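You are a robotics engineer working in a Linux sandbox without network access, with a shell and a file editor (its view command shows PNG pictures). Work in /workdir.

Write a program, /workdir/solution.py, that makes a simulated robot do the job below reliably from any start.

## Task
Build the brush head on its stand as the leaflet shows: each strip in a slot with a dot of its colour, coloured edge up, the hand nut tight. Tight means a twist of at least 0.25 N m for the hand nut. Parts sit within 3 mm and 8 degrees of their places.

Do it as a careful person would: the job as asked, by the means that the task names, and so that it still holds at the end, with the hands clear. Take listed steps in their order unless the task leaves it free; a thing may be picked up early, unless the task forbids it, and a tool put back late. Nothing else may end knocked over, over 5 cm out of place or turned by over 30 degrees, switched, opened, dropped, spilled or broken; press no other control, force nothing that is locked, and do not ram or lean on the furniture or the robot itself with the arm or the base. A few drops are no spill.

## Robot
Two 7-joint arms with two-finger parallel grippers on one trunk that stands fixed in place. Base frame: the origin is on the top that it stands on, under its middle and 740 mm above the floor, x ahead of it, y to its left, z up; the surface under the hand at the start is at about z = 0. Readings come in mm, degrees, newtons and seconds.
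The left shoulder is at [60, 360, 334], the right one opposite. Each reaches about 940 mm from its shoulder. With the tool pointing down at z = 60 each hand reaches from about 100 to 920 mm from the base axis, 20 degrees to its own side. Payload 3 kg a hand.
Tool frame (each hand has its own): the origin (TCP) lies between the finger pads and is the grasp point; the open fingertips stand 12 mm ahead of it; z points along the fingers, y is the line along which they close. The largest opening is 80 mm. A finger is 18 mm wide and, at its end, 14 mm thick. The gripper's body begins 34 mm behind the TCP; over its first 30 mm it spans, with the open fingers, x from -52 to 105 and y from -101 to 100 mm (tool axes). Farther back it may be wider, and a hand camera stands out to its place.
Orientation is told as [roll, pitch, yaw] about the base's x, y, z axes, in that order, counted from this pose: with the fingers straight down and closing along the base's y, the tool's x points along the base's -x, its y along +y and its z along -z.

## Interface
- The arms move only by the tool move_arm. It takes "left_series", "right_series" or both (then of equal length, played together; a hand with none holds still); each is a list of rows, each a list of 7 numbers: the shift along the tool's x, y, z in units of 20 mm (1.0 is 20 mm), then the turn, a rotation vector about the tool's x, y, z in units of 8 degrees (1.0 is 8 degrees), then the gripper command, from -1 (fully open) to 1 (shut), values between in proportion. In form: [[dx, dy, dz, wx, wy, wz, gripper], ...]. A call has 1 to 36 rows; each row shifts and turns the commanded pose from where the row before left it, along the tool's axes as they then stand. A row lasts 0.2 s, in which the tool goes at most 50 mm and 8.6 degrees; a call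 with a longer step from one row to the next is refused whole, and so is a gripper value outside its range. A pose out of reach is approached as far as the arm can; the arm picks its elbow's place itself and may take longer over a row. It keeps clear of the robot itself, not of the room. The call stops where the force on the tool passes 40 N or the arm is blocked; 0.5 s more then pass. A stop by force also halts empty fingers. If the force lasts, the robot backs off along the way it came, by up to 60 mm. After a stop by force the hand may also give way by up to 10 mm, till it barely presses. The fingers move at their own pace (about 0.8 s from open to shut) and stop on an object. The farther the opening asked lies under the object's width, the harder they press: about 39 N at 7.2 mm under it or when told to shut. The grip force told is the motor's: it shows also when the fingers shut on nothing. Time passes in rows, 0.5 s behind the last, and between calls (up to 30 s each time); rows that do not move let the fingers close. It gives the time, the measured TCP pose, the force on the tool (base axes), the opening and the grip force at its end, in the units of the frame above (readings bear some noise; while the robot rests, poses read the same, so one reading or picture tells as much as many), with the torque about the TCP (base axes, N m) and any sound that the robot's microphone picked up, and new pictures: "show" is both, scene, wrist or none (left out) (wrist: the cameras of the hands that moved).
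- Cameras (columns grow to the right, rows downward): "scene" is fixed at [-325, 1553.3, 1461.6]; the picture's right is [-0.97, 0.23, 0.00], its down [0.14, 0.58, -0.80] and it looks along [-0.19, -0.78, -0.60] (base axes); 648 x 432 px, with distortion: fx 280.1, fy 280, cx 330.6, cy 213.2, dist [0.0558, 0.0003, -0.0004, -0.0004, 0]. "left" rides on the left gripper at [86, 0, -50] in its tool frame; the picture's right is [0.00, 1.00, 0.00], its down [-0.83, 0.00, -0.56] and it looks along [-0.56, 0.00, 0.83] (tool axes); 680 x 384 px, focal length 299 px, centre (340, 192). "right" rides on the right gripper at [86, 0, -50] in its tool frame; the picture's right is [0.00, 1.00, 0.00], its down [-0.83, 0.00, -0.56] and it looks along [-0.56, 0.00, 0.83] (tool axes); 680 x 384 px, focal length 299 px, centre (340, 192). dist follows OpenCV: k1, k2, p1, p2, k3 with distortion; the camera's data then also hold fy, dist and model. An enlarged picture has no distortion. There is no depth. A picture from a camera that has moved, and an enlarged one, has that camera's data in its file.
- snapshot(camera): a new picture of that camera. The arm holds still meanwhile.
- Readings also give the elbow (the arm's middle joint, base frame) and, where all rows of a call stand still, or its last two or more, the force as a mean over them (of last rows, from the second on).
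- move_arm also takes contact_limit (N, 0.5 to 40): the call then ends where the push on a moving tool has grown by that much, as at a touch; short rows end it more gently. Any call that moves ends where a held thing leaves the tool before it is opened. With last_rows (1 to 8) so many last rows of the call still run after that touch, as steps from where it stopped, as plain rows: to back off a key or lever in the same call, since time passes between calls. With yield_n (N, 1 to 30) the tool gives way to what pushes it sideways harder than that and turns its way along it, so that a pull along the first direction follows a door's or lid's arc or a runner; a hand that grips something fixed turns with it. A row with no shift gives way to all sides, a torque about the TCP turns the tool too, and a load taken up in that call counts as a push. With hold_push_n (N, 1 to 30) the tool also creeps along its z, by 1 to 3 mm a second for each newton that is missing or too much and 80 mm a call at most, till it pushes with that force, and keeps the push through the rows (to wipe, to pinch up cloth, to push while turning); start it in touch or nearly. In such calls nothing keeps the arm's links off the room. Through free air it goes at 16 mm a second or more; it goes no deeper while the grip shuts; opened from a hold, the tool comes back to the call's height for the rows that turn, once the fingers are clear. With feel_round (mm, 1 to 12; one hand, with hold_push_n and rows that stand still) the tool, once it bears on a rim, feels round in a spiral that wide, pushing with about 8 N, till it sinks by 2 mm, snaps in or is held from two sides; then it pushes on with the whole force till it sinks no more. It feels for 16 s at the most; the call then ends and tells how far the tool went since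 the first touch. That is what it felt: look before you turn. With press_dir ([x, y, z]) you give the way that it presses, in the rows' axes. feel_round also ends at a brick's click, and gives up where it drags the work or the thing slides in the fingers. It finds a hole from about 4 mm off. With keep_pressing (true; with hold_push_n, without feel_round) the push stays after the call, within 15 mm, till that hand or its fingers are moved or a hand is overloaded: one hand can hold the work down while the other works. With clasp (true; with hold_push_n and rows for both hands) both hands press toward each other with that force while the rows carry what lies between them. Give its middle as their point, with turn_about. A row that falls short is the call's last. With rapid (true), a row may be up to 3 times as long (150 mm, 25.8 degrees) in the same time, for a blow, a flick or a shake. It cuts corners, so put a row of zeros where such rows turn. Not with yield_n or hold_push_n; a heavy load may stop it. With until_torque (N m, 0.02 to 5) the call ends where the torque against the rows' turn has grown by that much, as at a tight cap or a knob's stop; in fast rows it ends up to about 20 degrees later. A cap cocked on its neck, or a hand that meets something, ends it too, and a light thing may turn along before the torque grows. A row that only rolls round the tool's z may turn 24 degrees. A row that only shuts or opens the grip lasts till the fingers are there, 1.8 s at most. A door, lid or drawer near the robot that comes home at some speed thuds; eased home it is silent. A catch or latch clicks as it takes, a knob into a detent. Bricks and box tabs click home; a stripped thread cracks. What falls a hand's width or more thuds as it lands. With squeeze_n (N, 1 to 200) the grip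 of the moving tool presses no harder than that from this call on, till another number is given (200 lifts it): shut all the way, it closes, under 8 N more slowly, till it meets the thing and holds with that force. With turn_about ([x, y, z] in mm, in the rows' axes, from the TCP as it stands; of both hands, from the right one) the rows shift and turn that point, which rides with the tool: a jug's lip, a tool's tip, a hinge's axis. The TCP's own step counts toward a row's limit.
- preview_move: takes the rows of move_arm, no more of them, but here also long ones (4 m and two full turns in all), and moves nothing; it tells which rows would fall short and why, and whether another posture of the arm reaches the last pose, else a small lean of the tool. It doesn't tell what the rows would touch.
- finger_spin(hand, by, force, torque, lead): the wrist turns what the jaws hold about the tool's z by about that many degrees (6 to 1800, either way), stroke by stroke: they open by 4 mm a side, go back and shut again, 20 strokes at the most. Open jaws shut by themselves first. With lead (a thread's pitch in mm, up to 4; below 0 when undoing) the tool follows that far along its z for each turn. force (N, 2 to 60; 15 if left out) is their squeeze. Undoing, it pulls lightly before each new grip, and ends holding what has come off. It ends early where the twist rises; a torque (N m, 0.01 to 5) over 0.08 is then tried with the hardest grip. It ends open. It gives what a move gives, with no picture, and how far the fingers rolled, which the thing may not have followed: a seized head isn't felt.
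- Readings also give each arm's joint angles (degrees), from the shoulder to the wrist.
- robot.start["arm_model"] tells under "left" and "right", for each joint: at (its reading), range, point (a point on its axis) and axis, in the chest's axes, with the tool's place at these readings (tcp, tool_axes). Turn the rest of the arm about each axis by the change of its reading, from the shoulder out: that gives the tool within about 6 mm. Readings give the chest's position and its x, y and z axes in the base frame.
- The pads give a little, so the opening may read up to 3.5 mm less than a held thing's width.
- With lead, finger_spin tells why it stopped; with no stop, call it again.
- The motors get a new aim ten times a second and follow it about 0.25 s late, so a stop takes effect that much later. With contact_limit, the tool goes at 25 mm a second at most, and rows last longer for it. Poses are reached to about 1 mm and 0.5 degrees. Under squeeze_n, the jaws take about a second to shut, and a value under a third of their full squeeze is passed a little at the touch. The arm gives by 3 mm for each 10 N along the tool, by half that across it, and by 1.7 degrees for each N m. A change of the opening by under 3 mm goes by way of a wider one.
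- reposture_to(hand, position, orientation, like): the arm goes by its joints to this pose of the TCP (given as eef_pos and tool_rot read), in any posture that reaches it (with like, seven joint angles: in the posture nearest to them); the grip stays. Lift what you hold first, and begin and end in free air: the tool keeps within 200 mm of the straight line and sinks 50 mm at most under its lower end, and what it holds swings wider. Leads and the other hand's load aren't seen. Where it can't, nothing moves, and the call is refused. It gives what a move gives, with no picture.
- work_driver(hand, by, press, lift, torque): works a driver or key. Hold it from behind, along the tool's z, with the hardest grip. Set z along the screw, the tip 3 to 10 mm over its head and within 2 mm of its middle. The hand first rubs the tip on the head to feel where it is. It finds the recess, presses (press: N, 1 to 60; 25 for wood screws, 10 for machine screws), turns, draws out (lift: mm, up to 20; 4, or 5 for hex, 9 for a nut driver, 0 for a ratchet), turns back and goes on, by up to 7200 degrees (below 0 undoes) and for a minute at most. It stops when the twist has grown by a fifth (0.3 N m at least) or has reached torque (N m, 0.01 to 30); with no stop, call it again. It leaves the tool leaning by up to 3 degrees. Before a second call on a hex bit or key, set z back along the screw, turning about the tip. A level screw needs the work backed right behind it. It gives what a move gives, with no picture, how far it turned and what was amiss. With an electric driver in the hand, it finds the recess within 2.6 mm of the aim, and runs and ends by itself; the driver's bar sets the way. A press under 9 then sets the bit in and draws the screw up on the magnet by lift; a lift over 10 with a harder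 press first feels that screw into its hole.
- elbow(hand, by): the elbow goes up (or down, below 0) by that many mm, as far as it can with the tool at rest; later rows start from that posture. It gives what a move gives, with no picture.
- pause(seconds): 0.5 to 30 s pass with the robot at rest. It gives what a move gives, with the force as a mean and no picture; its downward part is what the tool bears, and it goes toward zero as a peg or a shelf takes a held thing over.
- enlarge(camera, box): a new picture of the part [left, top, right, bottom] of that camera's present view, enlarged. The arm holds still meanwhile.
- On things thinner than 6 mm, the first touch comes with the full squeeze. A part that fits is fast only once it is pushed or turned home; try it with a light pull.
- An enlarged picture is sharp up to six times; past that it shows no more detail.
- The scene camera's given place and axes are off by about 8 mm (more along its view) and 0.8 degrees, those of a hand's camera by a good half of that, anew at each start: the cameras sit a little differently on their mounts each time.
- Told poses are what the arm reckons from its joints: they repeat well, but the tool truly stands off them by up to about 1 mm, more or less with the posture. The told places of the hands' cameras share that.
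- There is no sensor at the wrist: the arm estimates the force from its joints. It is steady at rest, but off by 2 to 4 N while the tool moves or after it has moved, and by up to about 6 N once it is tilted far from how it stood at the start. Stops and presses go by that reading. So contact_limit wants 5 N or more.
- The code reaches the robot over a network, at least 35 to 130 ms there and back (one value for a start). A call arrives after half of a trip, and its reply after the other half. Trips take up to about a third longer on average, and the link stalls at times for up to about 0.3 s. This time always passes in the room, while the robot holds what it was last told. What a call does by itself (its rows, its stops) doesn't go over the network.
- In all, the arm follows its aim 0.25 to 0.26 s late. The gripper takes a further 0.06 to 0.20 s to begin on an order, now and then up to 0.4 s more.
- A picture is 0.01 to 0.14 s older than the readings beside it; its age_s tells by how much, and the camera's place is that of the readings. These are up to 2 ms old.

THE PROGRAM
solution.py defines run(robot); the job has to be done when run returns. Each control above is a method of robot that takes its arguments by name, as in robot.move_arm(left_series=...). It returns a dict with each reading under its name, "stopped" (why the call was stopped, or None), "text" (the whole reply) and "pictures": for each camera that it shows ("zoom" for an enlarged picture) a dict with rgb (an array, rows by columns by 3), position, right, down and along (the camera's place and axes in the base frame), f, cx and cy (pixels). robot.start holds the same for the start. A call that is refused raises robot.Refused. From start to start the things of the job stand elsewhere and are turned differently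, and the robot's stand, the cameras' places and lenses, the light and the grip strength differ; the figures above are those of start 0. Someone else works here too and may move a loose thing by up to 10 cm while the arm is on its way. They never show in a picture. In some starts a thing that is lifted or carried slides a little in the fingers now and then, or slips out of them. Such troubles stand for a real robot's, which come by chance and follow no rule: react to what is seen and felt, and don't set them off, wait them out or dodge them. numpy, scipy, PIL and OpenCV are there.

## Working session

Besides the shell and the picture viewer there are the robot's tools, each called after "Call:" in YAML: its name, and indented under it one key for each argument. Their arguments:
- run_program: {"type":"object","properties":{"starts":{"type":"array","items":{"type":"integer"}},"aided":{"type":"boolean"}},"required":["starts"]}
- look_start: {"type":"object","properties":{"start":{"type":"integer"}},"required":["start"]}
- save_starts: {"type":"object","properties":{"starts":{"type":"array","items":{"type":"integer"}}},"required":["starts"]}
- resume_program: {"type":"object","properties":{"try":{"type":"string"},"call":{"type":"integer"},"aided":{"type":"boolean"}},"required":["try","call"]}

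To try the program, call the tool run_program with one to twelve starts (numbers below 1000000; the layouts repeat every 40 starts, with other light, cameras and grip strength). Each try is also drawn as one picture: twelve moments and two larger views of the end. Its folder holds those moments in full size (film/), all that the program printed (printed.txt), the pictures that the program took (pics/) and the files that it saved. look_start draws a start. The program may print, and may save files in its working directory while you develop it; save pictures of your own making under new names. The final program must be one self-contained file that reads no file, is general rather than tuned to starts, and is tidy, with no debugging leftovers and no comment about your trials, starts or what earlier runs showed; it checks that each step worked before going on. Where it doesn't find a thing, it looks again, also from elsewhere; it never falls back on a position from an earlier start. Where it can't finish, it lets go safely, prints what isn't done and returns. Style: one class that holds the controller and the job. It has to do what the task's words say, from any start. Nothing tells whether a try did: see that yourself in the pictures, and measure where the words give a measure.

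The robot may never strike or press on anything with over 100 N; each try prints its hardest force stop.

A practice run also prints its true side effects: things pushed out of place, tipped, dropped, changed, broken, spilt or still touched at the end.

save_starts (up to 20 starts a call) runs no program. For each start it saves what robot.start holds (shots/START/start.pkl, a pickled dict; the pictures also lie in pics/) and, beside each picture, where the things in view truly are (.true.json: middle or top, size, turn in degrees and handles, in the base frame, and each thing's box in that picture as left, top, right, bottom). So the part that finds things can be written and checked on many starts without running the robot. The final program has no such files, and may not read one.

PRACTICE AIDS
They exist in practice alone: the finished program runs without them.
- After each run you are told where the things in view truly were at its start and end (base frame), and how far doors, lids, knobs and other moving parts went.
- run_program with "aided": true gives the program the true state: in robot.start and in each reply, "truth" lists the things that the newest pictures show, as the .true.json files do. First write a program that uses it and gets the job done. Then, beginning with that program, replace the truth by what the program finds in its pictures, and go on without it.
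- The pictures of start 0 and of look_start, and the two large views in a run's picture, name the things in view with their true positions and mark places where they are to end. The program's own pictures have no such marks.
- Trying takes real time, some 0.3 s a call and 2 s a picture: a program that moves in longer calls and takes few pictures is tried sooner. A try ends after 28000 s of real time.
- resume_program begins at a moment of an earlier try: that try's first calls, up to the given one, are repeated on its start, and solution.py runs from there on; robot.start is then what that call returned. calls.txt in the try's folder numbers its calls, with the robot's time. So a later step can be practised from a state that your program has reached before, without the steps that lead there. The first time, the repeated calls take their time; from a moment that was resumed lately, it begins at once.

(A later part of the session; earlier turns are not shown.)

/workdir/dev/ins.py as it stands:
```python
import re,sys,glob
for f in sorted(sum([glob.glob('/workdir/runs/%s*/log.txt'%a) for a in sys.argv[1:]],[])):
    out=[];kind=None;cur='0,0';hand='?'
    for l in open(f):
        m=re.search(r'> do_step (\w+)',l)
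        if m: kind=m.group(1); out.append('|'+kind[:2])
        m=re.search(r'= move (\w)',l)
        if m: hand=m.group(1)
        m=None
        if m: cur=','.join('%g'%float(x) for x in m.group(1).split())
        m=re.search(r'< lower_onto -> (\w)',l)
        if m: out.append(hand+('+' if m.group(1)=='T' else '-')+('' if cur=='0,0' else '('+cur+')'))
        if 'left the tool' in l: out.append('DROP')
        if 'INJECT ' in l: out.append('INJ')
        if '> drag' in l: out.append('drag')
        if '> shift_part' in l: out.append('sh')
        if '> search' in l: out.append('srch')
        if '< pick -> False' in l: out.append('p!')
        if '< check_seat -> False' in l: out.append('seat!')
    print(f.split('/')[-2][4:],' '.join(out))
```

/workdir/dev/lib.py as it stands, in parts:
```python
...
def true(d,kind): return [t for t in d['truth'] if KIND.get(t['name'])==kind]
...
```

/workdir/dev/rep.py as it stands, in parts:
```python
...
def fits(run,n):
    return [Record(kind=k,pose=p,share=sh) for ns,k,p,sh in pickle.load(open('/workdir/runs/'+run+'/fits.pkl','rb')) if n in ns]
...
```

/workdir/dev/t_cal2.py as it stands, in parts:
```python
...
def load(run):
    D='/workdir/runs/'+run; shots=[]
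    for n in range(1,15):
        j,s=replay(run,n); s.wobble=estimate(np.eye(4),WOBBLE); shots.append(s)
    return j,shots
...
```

Call:
run_program:
  starts: [1010,1012,1013,1014,1015,1016,1017,1018,1019,1020,1021,1022]
  aided: false

```text
start 1010: the program ran to its end; ended at 2260 s after 1186 calls; force stops 0; side effects: none; picture: runs/032_start1010/film.png
truly, at the start (base frame, mm): slotted hub middle [155.0, 32.0, 25.0], turned -84.0 degrees; end flange middle [129.0, -105.0, 4.0], turned 87.0 degrees; blue brush strip middle [318.0, -115.0, 37.0], turned -90.0 degrees; red brush strip middle [362.0, 205.0, 37.0], turned -90.0 degrees; blue brush strip middle [362.0, -115.0, 37.0], turned -90.0 degrees; red brush strip middle [406.0, 205.0, 37.0], turned -90.0 degrees; blue brush strip middle [406.0, -115.0, 37.0], turned -90.0 degrees; red brush strip middle [450.0, 205.0, 37.0], turned -90.0 degrees; blue brush strip middle [450.0, -115.0, 37.0], turned -90.0 degrees; leaflet middle [617.0, 33.0, 133.0], turned -90.0 degrees; cup hinge middle [470.0, -295.0, 31.0], turned -90.0 degrees; dressing stand middle [365.0, 45.0, 85.0], turned -90.0 degrees; brush head kit board middle [340.0, 45.0, 12.0], turned -90.0 degrees; cup hinge middle [470.0, -375.0, 31.0], turned -90.0 degrees; door rail middle [315.0, -302.0, 9.0], turned 0.0 degrees; door rail middle [315.0, -378.0, 9.0], turned 0.0 degrees
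truly, at the end (base frame, mm): slotted hub middle [365.0, 45.0, 91.0], turned -3.0 degrees; end flange middle [365.0, 45.0, 120.0], turned -49.0 degrees; spacer ring middle [366.0, 45.0, 131.0], turned -22.0 degrees; red brush strip middle [319.0, 47.0, 90.0], turned 177.0 degrees; blue brush strip middle [334.0, 79.0, 90.0], turned 132.0 degrees; red brush strip middle [363.0, -1.0, 90.0], turned -93.0 degrees; blue brush strip middle [331.0, 13.0, 90.0], turned -138.0 degrees; red brush strip middle [367.0, 91.0, 90.0], turned 87.0 degrees; blue brush strip middle [399.0, 76.0, 90.0], turned 42.0 degrees; red brush strip middle [411.0, 42.0, 90.0], turned -3.0 degrees; blue brush strip middle [396.0, 11.0, 90.0], turned -48.0 degrees; hand nut middle [365.0, 45.0, 151.0], turned -130.0 degrees
truly, parts that move: sander head turns from 0 (shut) to 70 (open) degrees: -0 at the start, -0 to -0 on the way, -0 at the end
The brush head is built; its nut stands fast at a twist of 0.74 N m.
t=2260 calls=1186 shots=208 cpu=807

start 1012: the program ran to its end; ended at 986 s after 665 calls; force stops 0; side effects: none; picture: runs/032_start1012/film.png
truly, at the start (base frame, mm): slotted hub middle [486.0, 367.0, 33.0], turned 177.0 degrees; spacer ring middle [151.0, -31.0, 8.0], turned -113.0 degrees; end flange middle [76.0, 125.0, 4.0], turned -136.0 degrees; spacer ring middle [202.0, -127.0, 16.0], turned -116.0 degrees; end flange middle [297.0, -157.0, 16.0], turned -71.0 degrees; red brush strip middle [318.0, 255.0, 37.0], turned -90.0 degrees; blue brush strip middle [318.0, -65.0, 37.0], turned -90.0 degrees; red brush strip middle [362.0, 255.0, 37.0], turned -90.0 degrees; blue brush strip middle [362.0, -65.0, 37.0], turned -90.0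 degrees; red brush strip middle [406.0, 255.0, 37.0], turned -90.0 degrees; blue brush strip middle [406.0, -65.0, 37.0], turned -90.0 degrees; red brush strip middle [450.0, 255.0, 37.0], turned -90.0 degrees; blue brush strip middle [450.0, -65.0, 37.0], turned -90.0 degrees; thick washer middle [250.0, 140.0, 22.0], turned -90.0 degrees; hand nut middle [257.0, 250.0, 20.0], turned 87.0 degrees; cup hinge middle [470.0, -245.0, 31.0], turned -90.0 degrees
truly, at the end (base frame, mm): slotted hub middle [364.0, 95.0, 91.0], turned 85.0 degrees; end flange middle [364.0, 96.0, 120.0], turned -52.0 degrees; spacer ring middle [365.0, 95.0, 131.0], turned -167.0 degrees; red brush strip middle [318.0, 99.0, 90.0], turned 175.0 degrees; blue brush strip middle [329.0, 65.0, 90.0], turned -140.0 degrees; red brush strip middle [368.0, 141.0, 90.0], turned 85.0 degrees; blue brush strip middle [334.0, 130.0, 90.0], turned 130.0 degrees; red brush strip middle [360.0, 49.0, 90.0], turned -95.0 degrees; blue brush strip middle [400.0, 124.0, 90.0], turned 40.0 degrees; red brush strip middle [410.0, 91.0, 90.0], turned -5.0 degrees; blue brush strip middle [394.0, 60.0, 90.0], turned -50.0 degrees; thick washer middle [364.0, 95.0, 141.0], turned 85.0 degrees; hand nut middle [364.0, 95.0, 151.0], turned -27.0 degrees
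The brush head is built; its nut stands fast at a twist of 0.71 N m.
t=986 calls=665 shots=113 cpu=48

start 1013: the program ran to its end; ended at 1094 s after 740 calls; force stops 0; side effects: none; picture: runs/032_start1013/film.png
truly, at the start (base frame, mm): slotted hub middle [350.0, 450.0, 37.0], turned -90.0 degrees; spacer ring middle [431.0, 478.0, 20.0], turned -105.0 degrees; end flange middle [252.0, 502.0, 11.0], turned 69.0 degrees; red brush strip middle [318.0, 355.0, 37.0], turned -90.0 degrees; blue brush strip middle [318.0, 35.0, 37.0], turned -90.0 degrees; red brush strip middle [362.0, 355.0, 37.0], turned -90.0 degrees; blue brush strip middle [362.0, 35.0, 37.0], turned -90.0 degrees; red brush strip middle [406.0, 355.0, 37.0], turned -90.0 degrees; blue brush strip middle [406.0, 35.0, 37.0], turned -90.0 degrees; red brush strip middle [450.0, 355.0, 37.0], turned -90.0 degrees; blue brush strip middle [450.0, 35.0, 37.0], turned -90.0 degrees; hand nut middle [176.0, 282.0, 8.0], turned 13.0 degrees; leaflet middle [601.0, 158.0, 133.0], turned -88.0 degrees; cup hinge middle [470.0, -145.0, 31.0], turned -90.0 degrees; dressing stand middle [365.0, 195.0, 85.0], turned -90.0 degrees; brush head kit board middle [340.0, 195.0, 12.0], turned -90.0 degrees
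truly, at the end (base frame, mm): slotted hub middle [365.0, 195.0, 91.0], turned -94.0 degrees; spacer ring middle [364.0, 195.0, 50.0], turned 94.0 degrees; end flange middle [365.0, 195.0, 120.0], turned -25.0 degrees; spacer ring middle [365.0, 195.0, 131.0], turned 96.0 degrees; end flange middle [365.0, 194.0, 62.0], turned 64.0 degrees; red brush strip middle [319.0, 198.0, 90.0], turned 176.0 degrees; blue brush strip middle [330.0, 165.0, 90.0], turned -139.0 degrees; red brush strip middle [368.0, 241.0, 90.0], turned 86.0 degrees; blue brush strip middle [334.0, 230.0, 90.0], turned 131.0 degrees; red brush strip middle [362.0, 149.0, 90.0], turned -94.0 degrees; blue brush strip middle [395.0, 160.0, 90.0], turned -49.0 degrees; red brush strip middle [411.0, 192.0, 90.0], turned -4.0 degrees; blue brush strip middle [400.0, 225.0, 90.0], turned 41.0 degrees; thick washer middle [364.0, 195.0, 141.0], turned -71.0 degrees; hand nut middle [365.0, 195.0, 151.0], turned 32.0 degrees
The brush head is built; its nut stands fast at a twist of 0.65 N m.
t=1094 calls=740 shots=117 cpu=56

start 1014: the program ran to its end; ended at 1016 s after 652 calls; force stops 0; side effects: none; picture: runs/032_start1014/film.png
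truly, at the start (base frame, mm): slotted hub middle [448.0, 398.0, 34.0], turned 171.0 degrees; spacer ring middle [227.0, 64.0, 20.0], turned -97.0 degrees; end flange middle [229.0, 286.0, 16.0], turned -112.0 degrees; spacer ring middle [211.0, -8.0, 20.0], turned 111.0 degrees; end flange middle [254.0, -84.0, 16.0], turned -109.0 degrees; red brush strip middle [318.0, 255.0, 37.0], turned -90.0 degrees; blue brush strip middle [318.0, -65.0, 37.0], turned -90.0 degrees; red brush strip middle [362.0, 255.0, 37.0], turned -90.0 degrees; blue brush strip middle [362.0, -65.0, 37.0], turned -90.0 degrees; red brush strip middle [406.0, 255.0, 37.0], turned -90.0 degrees; blue brush strip middle [406.0, -65.0, 37.0], turned -90.0 degrees; red brush strip middle [450.0, 255.0, 37.0], turned -90.0 degrees; blue brush strip middle [450.0, -65.0, 37.0], turned -90.0 degrees; thick washer middle [250.0, 140.0, 22.0], turned -90.0 degrees; hand nut middle [194.0, 195.0, 10.0], turned 138.0 degrees; leaflet middle [610.0, 98.0, 133.0], turned -89.0 degrees
truly, at the end (base frame, mm): slotted hub middle [365.0, 95.0, 91.0], turned 177.0 degrees; spacer ring middle [365.0, 96.0, 131.0], turned -156.0 degrees; end flange middle [365.0, 95.0, 120.0], turned 130.0 degrees; spacer ring middle [366.0, 95.0, 50.0], turned 42.0 degrees; end flange middle [366.0, 95.0, 62.0], turned -28.0 degrees; red brush strip middle [319.0, 97.0, 90.0], turned 177.0 degrees; blue brush strip middle [331.0, 64.0, 90.0], turned -138.0 degrees; red brush strip middle [367.0, 141.0, 90.0], turned 87.0 degrees; blue brush strip middle [334.0, 129.0, 90.0], turned 132.0 degrees; red brush strip middle [363.0, 49.0, 90.0], turned -93.0 degrees; blue brush strip middle [396.0, 61.0, 90.0], turned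 -48.0 degrees; red brush strip middle [411.0, 93.0, 90.0], turned -3.0 degrees; blue brush strip middle [399.0, 126.0, 90.0], turned 42.0 degrees; thick washer middle [365.0, 95.0, 141.0], turned 138.0 degrees; hand nut middle [365.0, 95.0, 151.0], turned -115.0 degrees
The brush head is built; its nut stands fast at a twist of 0.69 N m.
t=1016 calls=652 shots=121 cpu=55

start 1015: the program ran to its end; ended at 962 s after 619 calls; force stops 0; side effects: none; picture: runs/032_start1015/film.png
truly, at the start (base frame, mm): slotted hub middle [375.0, 406.0, 32.0], turned 144.0 degrees; spacer ring middle [244.0, 250.0, 20.0], turned -170.0 degrees; end flange middle [116.0, 101.0, 4.0], turned 155.0 degrees; spacer ring middle [279.0, -169.0, 20.0], turned -19.0 degrees; end flange middle [254.0, 52.0, 16.0], turned -106.0 degrees; red brush strip middle [318.0, 255.0, 37.0], turned -90.0 degrees; blue brush strip middle [318.0, -65.0, 37.0], turned -90.0 degrees; red brush strip middle [362.0, 255.0, 37.0], turned -90.0 degrees; blue brush strip middle [362.0, -65.0, 37.0], turned -90.0 degrees; red brush strip middle [406.0, 255.0, 37.0], turned -90.0 degrees; blue brush strip middle [406.0, -65.0, 37.0], turned -90.0 degrees; red brush strip middle [450.0, 255.0, 37.0], turned -90.0 degrees; blue brush strip middle [450.0, -65.0, 37.0], turned -90.0 degrees; thick washer middle [250.0, 140.0, 22.0], turned -90.0 degrees; hand nut middle [170.0, -129.0, 8.0], turned -31.0 degrees; leaflet middle [608.0, 136.0, 133.0], turned -88.0 degrees
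truly, at the end (base frame, mm): slotted hub middle [365.0, 95.0, 91.0], turned 176.0 degrees; spacer ring middle [364.0, 95.0, 131.0], turned 62.0 degrees; end flange middle [365.0, 95.0, 120.0], turned -126.0 degrees; spacer ring middle [366.0, 95.0, 50.0], turned 86.0 degrees; end flange middle [365.0, 94.0, 62.0], turned -84.0 degrees; red brush strip middle [319.0, 98.0, 90.0], turned 176.0 degrees; blue brush strip middle [330.0, 65.0, 90.0], turned -139.0 degrees; red brush strip middle [368.0, 141.0, 90.0], turned 86.0 degrees; blue brush strip middle [335.0, 130.0, 90.0], turned 131.0 degrees; red brush strip middle [362.0, 49.0, 90.0], turned -94.0 degrees; blue brush strip middle [395.0, 60.0, 90.0], turned -49.0 degrees; red brush strip middle [411.0, 91.0, 90.0], turned -4.0 degrees; blue brush strip middle [400.0, 125.0, 90.0], turned 41.0 degrees; thick washer middle [365.0, 95.0, 141.0], turned -106.0 degrees; hand nut middle [365.0, 95.0, 151.0], turned 18.0 degrees
The brush head is built; its nut stands fast at a twist of 0.91 N m.
t=962 calls=619 shots=110 cpu=47

start 1016: the program ran to its end; ended at 935 s after 612 calls; force stops 0; side effects: none; picture: runs/032_start1016/film.png
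truly, at the start (base frame, mm): slotted hub middle [163.0, 109.0, 25.0], turned 58.0 degrees; spacer ring middle [438.0, 332.0, 20.0], turned 145.0 degrees; end flange middle [237.0, 372.0, 16.0], turned -17.0 degrees; spacer ring middle [240.0, -204.0, 15.0], turned -114.0 degrees; end flange middle [203.0, -47.0, 14.0], turned 0.0 degrees; red brush strip middle [318.0, 255.0, 37.0], turned -90.0 degrees; blue brush strip middle [318.0, -65.0, 37.0], turned -90.0 degrees; red brush strip middle [362.0, 255.0, 37.0], turned -90.0 degrees; blue brush strip middle [362.0, -65.0, 37.0], turned -90.0 degrees; red brush strip middle [406.0, 255.0, 37.0], turned -90.0 degrees; blue brush strip middle [406.0, -65.0, 37.0], turned -90.0 degrees; red brush strip middle [450.0, 255.0, 37.0], turned -90.0 degrees; blue brush strip middle [450.0, -65.0, 37.0], turned -90.0 degrees; thick washer middle [250.0, 140.0, 22.0], turned -90.0 degrees; hand nut middle [211.0, 204.0, 20.0], turned 38.0 degrees; leaflet middle [611.0, 119.0, 133.0], turned -88.0 degrees
truly, at the end (base frame, mm): slotted hub middle [365.0, 95.0, 91.0], turned 175.0 degrees; spacer ring middle [365.0, 95.0, 131.0], turned 133.0 degrees; end flange middle [365.0, 94.0, 120.0], turned 76.0 degrees; red brush strip middle [319.0, 99.0, 90.0], turned 175.0 degrees; blue brush strip middle [329.0, 65.0, 90.0], turned -140.0 degrees; red brush strip middle [369.0, 141.0, 90.0], turned 85.0 degrees; blue brush strip middle [335.0, 130.0, 90.0], turned 130.0 degrees; red brush strip middle [361.0, 49.0, 90.0], turned -95.0 degrees; blue brush strip middle [394.0, 60.0, 90.0], turned -50.0 degrees; red brush strip middle [411.0, 91.0, 90.0], turned -5.0 degrees; blue brush strip middle [400.0, 125.0, 90.0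], turned 40.0 degrees; thick washer middle [365.0, 95.0, 141.0], turned 105.0 degrees; hand nut middle [365.0, 95.0, 151.0], turned -12.0 degrees
The brush head is built; its nut stands fast at a twist of 0.67 N m.
t=935 calls=612 shots=110 cpu=51

start 1017: the program ran to its end; ended at 923 s after 614 calls; force stops 0; side effects: none; picture: runs/032_start1017/film.png
truly, at the start (base frame, mm): slotted hub middle [362.0, 382.0, 37.0], turned -125.0 degrees; spacer ring middle [171.0, -90.0, 8.0], turned 24.0 degrees; end flange middle [162.0, 220.0, 4.0], turned -36.0 degrees; red brush strip middle [318.0, 255.0, 37.0], turned -90.0 degrees; blue brush strip middle [318.0, -65.0, 37.0], turned -90.0 degrees; blue brush strip middle [362.0, -65.0, 37.0], turned -90.0 degrees; red brush strip middle [406.0, 255.0, 37.0], turned -90.0 degrees; blue brush strip middle [406.0, -65.0, 37.0], turned -90.0 degrees; red brush strip middle [450.0, 255.0, 37.0], turned -90.0 degrees; blue brush strip middle [450.0, -65.0, 37.0], turned -90.0 degrees; hand nut middle [172.0, -29.0, 8.0], turned -157.0 degrees; leaflet middle [613.0, 114.0, 133.0], turned -89.0 degrees; cup hinge middle [470.0, -245.0, 31.0], turned -90.0 degrees; cup hinge middle [470.0, -325.0, 31.0], turned -90.0 degrees; dressing stand middle [365.0, 95.0, 85.0], turned -90.0 degrees; brush head kit board middle [340.0, 95.0, 12.0], turned -90.0 degrees
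truly, at the end (base frame, mm): slotted hub middle [365.0, 95.0, 91.0], turned 88.0 degrees; spacer ring middle [365.0, 95.0, 50.0], turned 30.0 degrees; end flange middle [365.0, 95.0, 62.0], turned 60.0 degrees; spacer ring middle [364.0, 95.0, 131.0], turned 92.0 degrees; end flange middle [364.0, 95.0, 120.0], turned 10.0 degrees; red brush strip middle [318.0, 96.0, 90.0], turned 178.0 degrees; blue brush strip middle [331.0, 64.0, 90.0], turned -137.0 degrees; red brush strip middle [366.0, 141.0, 90.0], turned 88.0 degrees; blue brush strip middle [333.0, 129.0, 90.0], turned 133.0 degrees; red brush strip middle [363.0, 49.0, 90.0], turned -92.0 degrees; blue brush strip middle [396.0, 61.0, 90.0], turned -47.0 degrees; red brush strip middle [411.0, 94.0, 90.0], turned -2.0 degrees; blue brush strip middle [399.0, 126.0, 90.0], turned 43.0 degrees; thick washer middle [365.0, 95.0, 141.0], turned -33.0 degrees; hand nut middle [365.0, 95.0, 151.0], turned 97.0 degrees
The brush head is built; its nut stands fast at a twist of 0.74 N m.
t=923 calls=614 shots=116 cpu=49

start 1018: the program ran to its end; ended at 1141 s after 779 calls; force stops 0; side effects: none; picture: runs/032_start1018/film.png
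truly, at the start (base frame, mm): slotted hub middle [273.0, 366.0, 31.0], turned 21.0 degrees; spacer ring middle [163.0, 273.0, 8.0], turned -9.0 degrees; end flange middle [102.0, -7.0, 4.0], turned 165.0 degrees; spacer ring middle [173.0, -124.0, 8.0], turned 10.0 degrees; end flange middle [264.0, -206.0, 16.0], turned 32.0 degrees; red brush strip middle [318.0, 205.0, 37.0], turned -90.0 degrees; blue brush strip middle [318.0, -115.0, 37.0], turned -90.0 degrees; red brush strip middle [362.0, 205.0, 37.0], turned -90.0 degrees; blue brush strip middle [362.0, -115.0, 37.0], turned -90.0 degrees; red brush strip middle [406.0, 205.0, 37.0], turned -90.0 degrees; blue brush strip middle [406.0, -115.0, 37.0], turned -90.0 degrees; red brush strip middle [450.0, 205.0, 37.0], turned -90.0 degrees; blue brush strip middle [450.0, -115.0, 37.0], turned -90.0 degrees; thick washer middle [250.0, 90.0, 22.0], turned -90.0 degrees; hand nut middle [195.0, 63.0, 10.0], turned 69.0 degrees; leaflet middle [600.0, 79.0, 133.0], turned -91.0 degrees
truly, at the end (base frame, mm): slotted hub middle [365.0, 45.0, 91.0], turned 83.0 degrees; spacer ring middle [365.0, 46.0, 131.0], turned 141.0 degrees; end flange middle [365.0, 45.0, 62.0], turned 160.0 degrees; spacer ring middle [365.0, 46.0, 50.0], turned 120.0 degrees; end flange middle [364.0, 46.0, 120.0], turned 108.0 degrees; red brush strip middle [319.0, 51.0, 90.0], turned 173.0 degrees; blue brush strip middle [328.0, 17.0, 90.0], turned -142.0 degrees; red brush strip middle [359.0, 0.0, 90.0], turned -97.0 degrees; blue brush strip middle [336.0, 82.0, 90.0], turned 128.0 degrees; red brush strip middle [370.0, 91.0, 90.0], turned 83.0 degrees; blue brush strip middle [394.0, 9.0, 90.0], turned -52.0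 degrees; red brush strip middle [411.0, 40.0, 90.0], turned -7.0 degrees; blue brush strip middle [401.0, 74.0, 90.0], turned 38.0 degrees; thick washer middle [365.0, 45.0, 141.0], turned -69.0 degrees; hand nut middle [365.0, 46.0, 151.0], turned -72.0 degrees
The brush head is built; its nut stands fast at a twist of 0.61 N m.
t=1141 calls=779 shots=117 cpu=57

start 1019: the program ran to its end; ended at 995 s after 653 calls; force stops 0; side effects: none; picture: runs/032_start1019/film.png
truly, at the start (base frame, mm): slotted hub middle [393.0, 293.0, 37.0], turned 77.0 degrees; spacer ring middle [307.0, 295.0, 20.0], turned 80.0 degrees; end flange middle [518.0, 355.0, 4.0], turned 87.0 degrees; spacer ring middle [187.0, 92.0, 8.0], turned -89.0 degrees; end flange middle [332.0, -235.0, 16.0], turned -52.0 degrees; red brush strip middle [318.0, 205.0, 37.0], turned -90.0 degrees; blue brush strip middle [318.0, -115.0, 37.0], turned -90.0 degrees; red brush strip middle [362.0, 205.0, 37.0], turned -90.0 degrees; blue brush strip middle [362.0, -115.0, 37.0], turned -90.0 degrees; red brush strip middle [406.0, 205.0, 37.0], turned -90.0 degrees; blue brush strip middle [406.0, -115.0, 37.0], turned -90.0 degrees; red brush strip middle [450.0, 205.0, 37.0], turned -90.0 degrees; blue brush strip middle [450.0, -115.0, 37.0], turned -90.0 degrees; thick washer middle [250.0, 90.0, 22.0], turned -90.0 degrees; hand nut middle [195.0, -219.0, 10.0], turned -59.0 degrees; leaflet middle [608.0, 43.0, 133.0], turned -92.0 degrees
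truly, at the end (base frame, mm): slotted hub middle [365.0, 45.0, 91.0], turned 87.0 degrees; spacer ring middle [365.0, 45.0, 131.0], turned -49.0 degrees; end flange middle [366.0, 45.0, 62.0], turned -27.0 degrees; end flange middle [365.0, 44.0, 120.0], turned -39.0 degrees; red brush strip middle [319.0, 47.0, 90.0], turned 177.0 degrees; blue brush strip middle [331.0, 14.0, 90.0], turned -138.0 degrees; red brush strip middle [363.0, -1.0, 90.0], turned -93.0 degrees; blue brush strip middle [334.0, 80.0, 90.0], turned 132.0 degrees; red brush strip middle [367.0, 91.0, 90.0], turned 87.0 degrees; blue brush strip middle [396.0, 11.0, 90.0], turned -48.0 degrees; red brush strip middle [411.0, 42.0, 90.0], turned -3.0 degrees; blue brush strip middle [399.0, 76.0, 90.0], turned 42.0 degrees; thick washer middle [365.0, 45.0, 141.0], turned -35.0 degrees; hand nut middle [365.0, 45.0, 151.0], turned 80.0 degrees
The brush head is built; its nut stands fast at a twist of 1.04 N m.
t=995 calls=653 shots=121 cpu=63

start 1020: the program ran to its end; ended at 933 s after 590 calls; force stops 0; side effects: none; picture: runs/032_start1020/film.png
truly, at the start (base frame, mm): slotted hub middle [321.0, 443.0, 25.0], turned 135.0 degrees; spacer ring middle [266.0, 71.0, 20.0], turned -169.0 degrees; end flange middle [271.0, 343.0, 16.0], turned 17.0 degrees; red brush strip middle [318.0, 255.0, 37.0], turned -90.0 degrees; blue brush strip middle [318.0, -65.0, 37.0], turned -90.0 degrees; red brush strip middle [362.0, 255.0, 37.0], turned -90.0 degrees; blue brush strip middle [362.0, -65.0, 37.0], turned -90.0 degrees; red brush strip middle [406.0, 255.0, 37.0], turned -90.0 degrees; blue brush strip middle [406.0, -65.0, 37.0], turned -90.0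 degrees; red brush strip middle [450.0, 255.0, 37.0], turned -90.0 degrees; blue brush strip middle [450.0, -65.0, 37.0], turned -90.0 degrees; leaflet middle [603.0, 168.0, 133.0], turned -93.0 degrees; cup hinge middle [470.0, -245.0, 31.0], turned -90.0 degrees; dressing stand middle [365.0, 95.0, 85.0], turned -90.0 degrees; brush head kit board middle [340.0, 95.0, 12.0], turned -90.0 degrees; cup hinge middle [470.0, -325.0, 31.0], turned -90.0 degrees
truly, at the end (base frame, mm): slotted hub middle [364.0, 95.0, 91.0], turned 87.0 degrees; spacer ring middle [365.0, 95.0, 131.0], turned 69.0 degrees; end flange middle [365.0, 95.0, 120.0], turned -73.0 degrees; end flange middle [365.0, 96.0, 62.0], turned -129.0 degrees; red brush strip middle [318.0, 97.0, 90.0], turned 177.0 degrees; blue brush strip middle [330.0, 64.0, 90.0], turned -138.0 degrees; red brush strip middle [367.0, 141.0, 90.0], turned 87.0 degrees; blue brush strip middle [333.0, 129.0, 90.0], turned 132.0 degrees; red brush strip middle [362.0, 49.0, 90.0], turned -93.0 degrees; blue brush strip middle [396.0, 61.0, 90.0], turned -48.0 degrees; red brush strip middle [411.0, 93.0, 90.0], turned -3.0 degrees; blue brush strip middle [398.0, 127.0, 90.0], turned 42.0 degrees; thick washer middle [365.0, 95.0, 141.0], turned -38.0 degrees; hand nut middle [365.0, 95.0, 151.0], turned -1.0 degrees
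The brush head is built; its nut stands fast at a twist of 0.69 N m.
t=933 calls=590 shots=111 cpu=49

start 1021: the program ran to its end; ended at 950 s after 641 calls; force stops 0; side effects: none; picture: runs/032_start1021/film.png
truly, at the start (base frame, mm): slotted hub middle [219.0, 319.0, 37.0], turned 129.0 degrees; spacer ring middle [429.0, 361.0, 20.0], turned 128.0 degrees; end flange middle [102.0, 132.0, 4.0], turned 85.0 degrees; spacer ring middle [181.0, -102.0, 8.0], turned -46.0 degrees; end flange middle [205.0, 69.0, 14.0], turned -49.0 degrees; red brush strip middle [318.0, 255.0, 37.0], turned -90.0 degrees; blue brush strip middle [318.0, -65.0, 37.0], turned -90.0 degrees; red brush strip middle [362.0, 255.0, 37.0], turned -90.0 degrees; blue brush strip middle [362.0, -65.0, 37.0], turned -90.0 degrees; red brush strip middle [406.0, 255.0, 37.0], turned -90.0 degrees; blue brush strip middle [406.0, -65.0, 37.0], turned -90.0 degrees; red brush strip middle [450.0, 255.0, 37.0], turned -90.0 degrees; blue brush strip middle [450.0, -65.0, 37.0], turned -90.0 degrees; thick washer middle [250.0, 140.0, 22.0], turned -90.0 degrees; hand nut middle [256.0, -179.0, 20.0], turned 57.0 degrees; leaflet middle [603.0, 40.0, 133.0], turned -91.0 degrees
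truly, at the end (base frame, mm): slotted hub middle [365.0, 95.0, 91.0], turned 176.0 degrees; spacer ring middle [365.0, 95.0, 131.0], turned 95.0 degrees; end flange middle [364.0, 95.0, 62.0], turned 46.0 degrees; spacer ring middle [365.0, 95.0, 50.0], turned -50.0 degrees; end flange middle [365.0, 95.0, 120.0], turned 110.0 degrees; red brush strip middle [319.0, 99.0, 90.0], turned 176.0 degrees; blue brush strip middle [330.0, 65.0, 90.0], turned -139.0 degrees; red brush strip middle [368.0, 141.0, 90.0], turned 86.0 degrees; blue brush strip middle [335.0, 130.0, 90.0], turned 131.0 degrees; red brush strip middle [362.0, 49.0, 90.0], turned -94.0 degrees; blue brush strip middle [395.0, 60.0, 90.0], turned -49.0 degrees; red brush strip middle [411.0, 91.0, 90.0], turned -4.0 degrees; blue brush strip middle [400.0, 125.0, 90.0], turned 41.0 degrees; thick washer middle [364.0, 95.0, 141.0], turned -71.0 degrees; hand nut middle [365.0, 95.0, 151.0], turned 5.0 degrees
The brush head is built; its nut stands fast at a twist of 0.77 N m.
t=950 calls=641 shots=110 cpu=47

start 1022: the program ran to its end; ended at 1198 s after 779 calls; force stops 0; side effects: none; picture: runs/032_start1022/film.png
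truly, at the start (base frame, mm): slotted hub middle [305.0, 431.0, 25.0], turned -117.0 degrees; end flange middle [430.0, 396.0, 13.0], turned -124.0 degrees; spacer ring middle [491.0, 117.0, 15.0], turned 82.0 degrees; red brush strip middle [318.0, 255.0, 37.0], turned -90.0 degrees; blue brush strip middle [318.0, -65.0, 37.0], turned -90.0 degrees; red brush strip middle [362.0, 255.0, 37.0], turned -90.0 degrees; blue brush strip middle [362.0, -65.0, 37.0], turned -90.0 degrees; red brush strip middle [406.0, 255.0, 37.0], turned -90.0 degrees; blue brush strip middle [406.0, -65.0, 37.0], turned -90.0 degrees; red brush strip middle [450.0, 255.0, 37.0], turned -90.0 degrees; blue brush strip middle [450.0, -65.0, 37.0], turned -90.0 degrees; leaflet middle [610.0, 95.0, 133.0], turned -90.0 degrees; dressing stand middle [365.0, 95.0, 85.0], turned -90.0 degrees; cup hinge middle [470.0, -245.0, 31.0], turned -90.0 degrees; brush head kit board middle [340.0, 95.0, 12.0], turned -90.0 degrees
truly, at the end (base frame, mm): slotted hub middle [365.0, 95.0, 91.0], turned -4.0 degrees; spacer ring middle [365.0, 95.0, 50.0], turned 125.0 degrees; end flange middle [365.0, 95.0, 120.0], turned -29.0 degrees; spacer ring middle [365.0, 94.0, 131.0], turned 37.0 degrees; end flange middle [366.0, 94.0, 62.0], turned 59.0 degrees; red brush strip middle [319.0, 98.0, 90.0], turned 176.0 degrees; blue brush strip middle [330.0, 65.0, 90.0], turned -139.0 degrees; red brush strip middle [368.0, 141.0, 90.0], turned 86.0 degrees; blue brush strip middle [334.0, 130.0, 90.0], turned 131.0 degrees; red brush strip middle [362.0, 49.0, 90.0], turned -94.0 degrees; blue brush strip middle [395.0, 60.0, 90.0], turned -49.0 degrees; red brush strip middle [411.0, 92.0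, 90.0], turned -4.0 degrees; blue brush strip middle [400.0, 126.0, 90.0], turned 41.0 degrees; thick washer middle [365.0, 95.0, 141.0], turned 137.0 degrees; hand nut middle [365.0, 95.0, 151.0], turned -12.0 degrees
The brush head is built; its nut stands fast at a twist of 0.64 N m.
t=1198 calls=779 shots=122 cpu=82
```

View /workdir/runs/032_start1018/film.png

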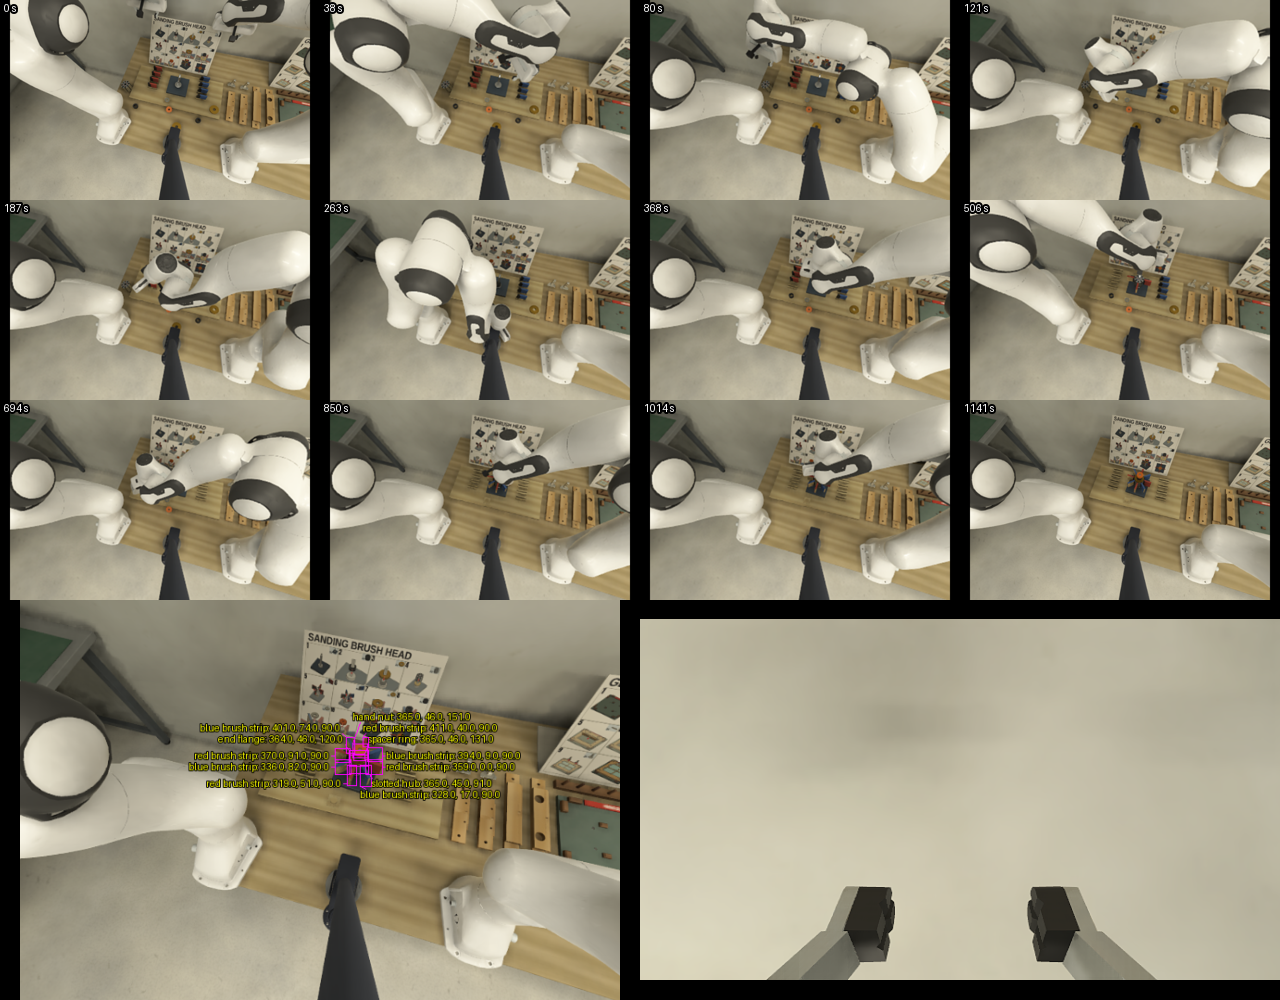

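```bash
cd /workdir; python3 dev/ins.py 032; ls runs/032_start1018 | grep -v "^s[0-9]"; ls runs/032_start1018/film; for r in runs/032_*; do echo $r $(grep -A8 "> tighten" $r/log.txt | grep -c .) $(python3 - $r <<'EOF'
import sys,pickle,glob
f=sorted(glob.glob(sys.argv[1]+'/s[0-9]*.pkl'))
g=0
for x in f[30:70:4]:
    n=pickle.load(open(x,'rb'))['state']['now']; g=max(g,n['left_gripper_force'],n['right_gripper_force'])
print(g)
EOF
); done
```

```text
start1010 |ri r+ |fl l+ |hu r+ |re r+ |re l+ |re r+ |re p! srch sh p! sh p! srch sh p! sh p! srch sh sh p! sh p! sh p! sh p! srch sh p! sh p! srch sh p! sh p! srch sh sh sh sh p! srch sh DROP srch sh r+ |bl l+ |bl l+ |bl l+ |bl l+ |fl r+ |ri r+ |wa r+ |nu DROP p! srch l+
start1012 |ri l+ |fl l+ |hu l+ |re r- r+ |re r+ |re l+ |re l+ |bl l+ |bl l+ |bl l+ |bl l+ |fl r+ |ri l+ |wa r+ |nu r+
start1013 sh |ri l+ |fl r+ |hu l+ |re r+ |re r+ |re l+ |re l+ |bl l- l+ |bl r+ |bl l+ |bl l+ |fl l+ |ri r+ |wa r+ |nu r+
start1014 sh |ri l+ |fl l+ |hu l- l- l+ |re r+ |re r+ |re l+ |re l+ |bl l+ |bl l+ |bl l+ |bl l+ |fl r+ |ri r+ |wa r+ |nu l+
start1015 |ri l+ |fl r+ |hu l+ |re r+ |re r+ |re l+ |re l+ |bl l+ |bl l+ |bl l+ |bl l+ |fl r+ |ri r+ |wa r+ |nu l+
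start1016 |ri l+ |fl r+ |hu r+ |re r+ |re r+ |re l+ |re l+ |bl l+ |bl l+ |bl l+ |bl l+ |fl l+ |ri r+ |wa r+ |nu r+
start1017 |ri l+ |fl r- r+ |hu r- r+ |re r+ |re r+ |re l+ |re l+ |bl l+ |bl l+ |bl l+ |bl l+ |fl r+ |ri l+ |wa r+ |nu l+
start1018 |ri sh l+ |fl l+ |hu r+ |re r- r+ |re l+ |re r+ |re l+ |bl l+ |bl l+ |bl l+ |bl l+ |fl l+ |ri r+ |wa r+ |nu r+
start1019 sh |ri r+ |fl l+ |hu p! srch r+ |re r+ |re l+ |re r+ |re l+ |bl l+ |bl l+ |bl l+ |bl l+ |fl l+ |ri r+ |wa r+ |nu l+
start1020 |ri l+ |fl r+ |hu l+ |re r+ |re r+ |re l+ |re l+ |bl l+ |bl l+ |bl l+ |bl l+ |fl r+ |ri r+ |wa r+ |nu l+
start1021 |ri l+ |fl r+ |hu r+ |re r+ |re r+ |re l+ |re l+ |bl l+ |bl l+ |bl l+ |bl l+ |fl r+ |ri l+ |wa r+ |nu l+
start1022 |ri sh sh r+ |fl l+ |hu r+ |re r- r+ |re r+ |re l+ |re l+ |bl l+ |bl l+ |bl l+ |bl l+ |fl l+ |ri l+ |wa r+ |nu r+
calls.txt
film
film.png
fits.pkl
log.txt
pics
printed.txt
solution.py
start.pkl
00_0s.png
01_38s.png
02_80s.png
03_121s.png
04_187s.png
05_263s.png
06_368s.png
07_506s.png
08_694s.png
09_850s.png
10_1014s.png
11_1141s.png
runs/032_start1010 9 43.3
runs/032_start1012 9 21.4
runs/032_start1013 9 25.4
runs/032_start1014 9 44.5
runs/032_start1015 9 38.8
runs/032_start1016 9 33.7
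runs/032_start1017 9 43.5
runs/032_start1018 9 28.4
runs/032_start1019 9 39.5
runs/032_start1020 9 33.7
runs/032_start1021 9 33.2
runs/032_start1022 9 33.3
```

```bash
cd /workdir; OMP_NUM_THREADS=1 python3 - <<'EOF'
import pickle,glob,numpy as np,re
def yaw(p): return np.degrees(np.arctan2(p[1,0],p[0,0]))
def wrap(a,p): return (a+p/2)%p-p/2
for d in sorted(glob.glob('runs/032_*')+glob.glob('runs/025_*')):
    try: f=pickle.load(open(d+'/fits.pkl','rb'))
    except: continue
    st=[wrap(yaw(p),90) for n,k,p,s in f if k=='stand']
    hb=[wrap(yaw(p),90) for n,k,p,s in f if k=='hub' and abs(p[2,3]-91)<2 and s>0.65]
    last=sorted(glob.glob(d+'/s[0-9]*.pkl'))[-1]
    tr=pickle.load(open(last,'rb'))['truth']
    print(d[5:], 'stand', np.round(st[-4:],1), 'hub', np.round(hb[:1]+hb[-3:],1), [(t['name'][:8],int(wrap(t['yaw'],90))) for t in tr if t['name'] in('slotted hub','dressing stand')])
EOF
grep -h -B1 -A9 "> tighten" runs/032_start1018/log.txt runs/032_start1012/log.txt runs/032_start1019/log.txt| cut -c1-200
```

```text
025_start63 stand [0.1 0.1 0.1 0.1] hub [ 0.3  0.2 -0.2 -0.5] [('slotted ', -1)]
025_start64 stand [-0.   0.   0.   0.1] hub [-0.   0.4  0.5 -0.3] [('slotted ', -3), ('dressing', 0)]
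025_start80 stand [0. 0. 0. 0.] hub [-0.  -0.5 -0.2 -0.2] [('slotted ', -2), ('dressing', 0)]
025_start81 stand [ 0.  -0.  -0.1  0. ] hub [-0.1 -0.2 -0.7 -0.7] [('slotted ', -2), ('dressing', 0)]
025_start82 stand [-0.  -0.  -0.1 -0.1] hub [-0.   0.4  0.1  0.2] [('slotted ', -2), ('dressing', 0)]
025_start83 stand [-0.  -0.1 -0.  -0. ] hub [-0.1 -0.6 -0.7 -0.5] [('slotted ', -2), ('dressing', 0)]
025_start84 stand [-0.1 -0.1 -0.1 -0. ] hub [-0.1 -0.6 -0.4 -0.4] [('slotted ', -5), ('dressing', -1)]
025_start85 stand [-0.1 -0.1 -0.  -0. ] hub [] [('slotted ', -18)]
025_start86 stand [-0.  -0.   0.1  0. ] hub [0.2 0.2 0.3 0.2] [('slotted ', -3), ('dressing', 0)]
025_start87 stand [-0.1 -0.  -0.1 -0.1] hub [-0.1 -0.4 -0.2 -0.1] [('slotted ', -1), ('dressing', -1)]
025_start88 stand [0.  0.1 0.1 0.1] hub [-0.  -0.7  0.9  0.1] [('slotted ', 0), ('dressing', -1)]
025_start89 stand [0.2 0.1 0.1 0.1] hub [0.3 0.2 0.2 0.1] [('slotted ', -1), ('dressing', 0)]
032_start1010 stand [-0.1  0.  -0.  -0.1] hub [0.1 0.3 1.1 1.1] []
032_start1012 stand [0.1 0.  0.  0.1] hub [0.  0.3 0.3 0.3] []
032_start1013 stand [-0.  -0.1 -0.1 -0.1] hub [-0.   1.1  1.5  1.2] []
032_start1014 stand [0.  0.1 0.  0.2] hub [0.  0.1 0.7 0.8] []
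032_start1015 stand [-0.  -0.  -0.1 -0. ] hub [ 0.2  0.  -0.6 -0.6] []
032_start1016 stand [-0.  -0.  -0.1 -0. ] hub [ 0.2 -0.3  0.3  0.3] []
032_start1017 stand [0.1 0.1 0.1 0.1] hub [0.1 0.3 0.4 0.4] []
032_start1018 stand [-0.2 -0.1 -0.2 -0.1] hub [-0.2 -0.1 -0.5 -0.2] []
032_start1019 stand [-0.  -0.   0.1  0. ] hub [-0.2 -0.8 -0.9 -0.7] []
032_start1020 stand [0.3 0.6 0.2 0.1] hub [0.2 0.2 0.9 0.5] []
032_start1021 stand [-0.  -0.  -0.1 -0. ] hub [-0.1 -0.  -0.8 -0.5] []
032_start1022 stand [ 0.1 -0.   0.  -0. ] hub [-0.  -0.6 -0.1 -0.3] []
 783.3  611    > leave_on_stand <nut [194.6  62.6  10.5] t18 y-179 s0.94/190> <way right c0 [363.9  45.6 162.8] lean1 yaw119> [365.1  45.1 151.8]
 783.3  611     > tighten right [365.1  45.1 151.8]
 783.3  611      > spin right 1 0.50
 914.8  614         ! finger_spin it turns too hard, or the strokes slip, at about 0.42 N m [] [365.1, 44.3, 155.8] [0.2, 0.6, -0.6] 57.6
 951.8  614      < spin -> None  (0.2s)
 985.8  638      > nut_stands_fast right
1125.2  773      < nut_stands_fast -> True  (0.3s)
1125.2  773     < tighten -> True  (0.6s)
1137.7  777     > check_seat right nut [365.1  45.1 151.8] True
1137.7  777      > find_on_stand right nut [365.1  45.1 151.8]
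1137.7  778       fit [117] <nut [364.9  44.9 151.9] t1 y131 s0.91/85> d [ 0.   0.2  0.1 -0.2  0.7  0.6] 
--
 716.3  582    > leave_on_stand <nut [257.7 250.6  20.1] t0 y-115 s0.98/159> <way right c0 [365.9  95.3 163. ] lean0 yaw165> [365.4  95.4 151.5]
 716.3  582     > tighten right [365.4  95.4 151.5]
 716.3  582      > spin right 1 0.50
 849.4  585         ! finger_spin the twist at the wrist rose to the torque asked for [] [365.9, 95.2, 157.9] [1.0, 2.1, 0.9] 58.0
 887.2  585      < spin -> None  (0.2s)
 924.6  609      > nut_stands_fast right
 970.4  659      < nut_stands_fast -> True  (0.1s)
 970.4  659     < tighten -> True  (0.4s)
 982.5  663     > check_seat right nut [365.4  95.4 151.5] True
 982.5  663      > find_on_stand right nut [365.4  95.4 151.5]
 982.5  664       fit [113] <nut [364.7  95.1 151.6] t1 y-140 s0.96/84> d [ 0.8 -0.2  0.1  0.7  1.  -0.1] 
--
 792.5  635    > leave_on_stand <nut [ 252.1 -195.1   20.5] t0 y-106 s1.00/159> <way left c0 [365.5  44.1 163.8] lean0 yaw-90> [364.7  44.6 151.7]
 792.5  635     > tighten left [364.7  44.6 151.7]
 792.5  635      > spin left 1 0.50
 926.0  638         ! finger_spin the twist at the wrist rose to the torque asked for [] [365.3, 45.2, 159.7] [-1.1, -2.6, -2.0] 57.5
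 976.2  638      < spin -> None  (0.2s)
 980.6  642      > nut_stands_fast left
 981.4  647      < nut_stands_fast -> True  (0.0s)
 981.4  647     < tighten -> True  (0.2s)
 991.3  651     > check_seat left nut [364.7  44.6 151.7] True
 991.3  651      > find_on_stand left nut [364.7  44.6 151.7]
 991.3  652       fit [121] <nut [364.8  45.3 152.2] t1 y-167 s0.99/82> d [-0.2 -0.6  0.4 -1.3  0.5  2.8] 
```

View /workdir/start0/pics/000_right.png

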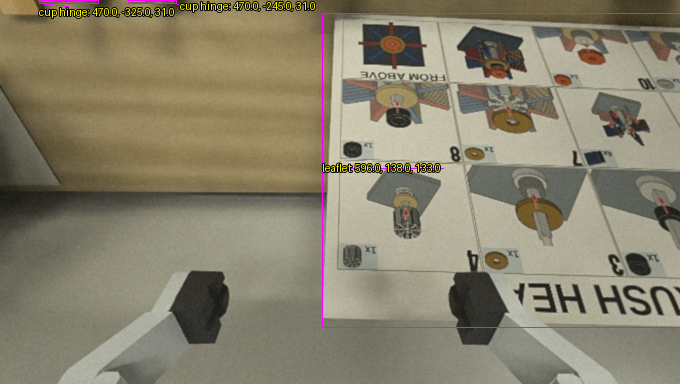

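```bash
cd /workdir; ls start0/pics shots/0 shots/0/pics; python3 -c "
import json
t=json.load(open('shots/0/pics/000_scene.true.json'))
print(type(t), list(t)[:5] if isinstance(t,dict) else '')
for x in (t if isinstance(t,list) else t['things']): print(x)
" | cut -c1-400 | head -40
```

```text
shots/0:
pics
start.pkl

shots/0/pics:
000_left.json
000_left.png
000_left.true.json
000_right.json
000_right.png
000_right.true.json
000_scene.json
000_scene.png
000_scene.true.json

start0/pics:
000_left.json
000_left.png
000_right.json
000_right.png
000_scene.json
000_scene.png
<class 'dict'> ['time_s', 'things']
{'name': 'slotted hub', 'centre': [428.0, 354.0, 37.0], 'size': [58.0, 58.0, 50.0], 'yaw': 92.0, 'tilt': 0, 'foot_top_z': [12.0, 62.0], 'box': [147, 300, 163, 314]}
{'name': 'end flange', 'centre': [203.0, 379.0, 13.0], 'size': [56.0, 53.0, 8.0], 'yaw': 176.0, 'tilt': 20, 'foot_top_z': [0.0, 27.0], 'box': [193, 300, 204, 309]}
{'name': 'spacer ring', 'centre': [438.0, -2.0, 20.0], 'size': [32.0, 30.0, 16.0], 'yaw': -108.0, 'tilt': 0, 'foot_top_z': [12.0, 28.0], 'box': [166, 262, 172, 267]}
{'name': 'red brush strip', 'centre': [318.0, 255.0, 37.0], 'size': [58.0, 9.0, 49.0], 'yaw': -90.0, 'tilt': 0, 'foot_top_z': [12.0, 61.0], 'box': [177, 283, 182, 296]}
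{'name': 'blue brush strip', 'centre': [318.0, -65.0, 37.0], 'size': [58.0, 9.0, 49.0], 'yaw': -90.0, 'tilt': 0, 'foot_top_z': [12.0, 61.0], 'box': [187, 248, 191, 259]}
{'name': 'red brush strip', 'centre': [362.0, 255.0, 37.0], 'size': [58.0, 9.0, 49.0], 'yaw': -90.0, 'tilt': 0, 'foot_top_z': [12.0, 61.0], 'box': [169, 285, 175, 297]}
{'name': 'blue brush strip', 'centre': [362.0, -65.0, 37.0], 'size': [58.0, 9.0, 49.0], 'yaw': -90.0, 'tilt': 0, 'foot_top_z': [12.0, 61.0], 'box': [179, 248, 184, 260]}
{'name': 'red brush strip', 'centre': [406.0, 255.0, 37.0], 'size': [58.0, 9.0, 49.0], 'yaw': -90.0, 'tilt': 0, 'foot_top_z': [12.0, 61.0], 'box': [160, 286, 167, 299]}
{'name': 'blue brush strip', 'centre': [406.0, -65.0, 37.0], 'size': [58.0, 9.0, 49.0], 'yaw': -90.0, 'tilt': 0, 'foot_top_z': [12.0, 61.0], 'box': [172, 250, 178, 260]}
{'name': 'red brush strip', 'centre': [450.0, 255.0, 37.0], 'size': [58.0, 9.0, 49.0], 'yaw': -90.0, 'tilt': 0, 'foot_top_z': [12.0, 61.0], 'box': [152, 287, 159, 300]}
{'name': 'blue brush strip', 'centre': [450.0, -65.0, 37.0], 'size': [58.0, 9.0, 49.0], 'yaw': -90.0, 'tilt': 0, 'foot_top_z': [12.0, 61.0], 'box': [165, 251, 170, 262]}
{'name': 'hand nut', 'centre': [342.0, -186.0, 20.0], 'size': [40.0, 38.0, 16.0], 'yaw': 133.0, 'tilt': 0, 'foot_top_z': [12.0, 28.0], 'box': [186, 241, 192, 246]}
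{'name': 'leaflet', 'centre': [596.0, 138.0, 133.0], 'size': [420.0, 193.0, 265.0], 'yaw': -92.0, 'tilt': 0, 'foot_top_z': [0.0, 265.0], 'box': [103, 242, 163, 321]}
{'name': 'cup hinge', 'centre': [470.0, -245.0, 31.0], 'size': [50.0, 28.0, 62.0], 'yaw': -90.0, 'tilt': 0, 'foot_top_z': [0.0, 62.0], 'box': [168, 237, 174, 244]}
{'name': 'dressing stand', 'centre': [365.0, 95.0, 85.0], 'size': [130.0, 130.0, 146.0], 'yaw': -90.0, 'tilt': 0, 'foot_top_z': [12.0, 158.0], 'box': [164, 258, 191, 283]}
{'name': 'cup hinge', 'centre': [470.0, -325.0, 31.0], 'size': [50.0, 28.0, 62.0], 'yaw': -90.0, 'tilt': 0, 'foot_top_z': [0.0, 62.0], 'box': [169, 230, 176, 237]}
```

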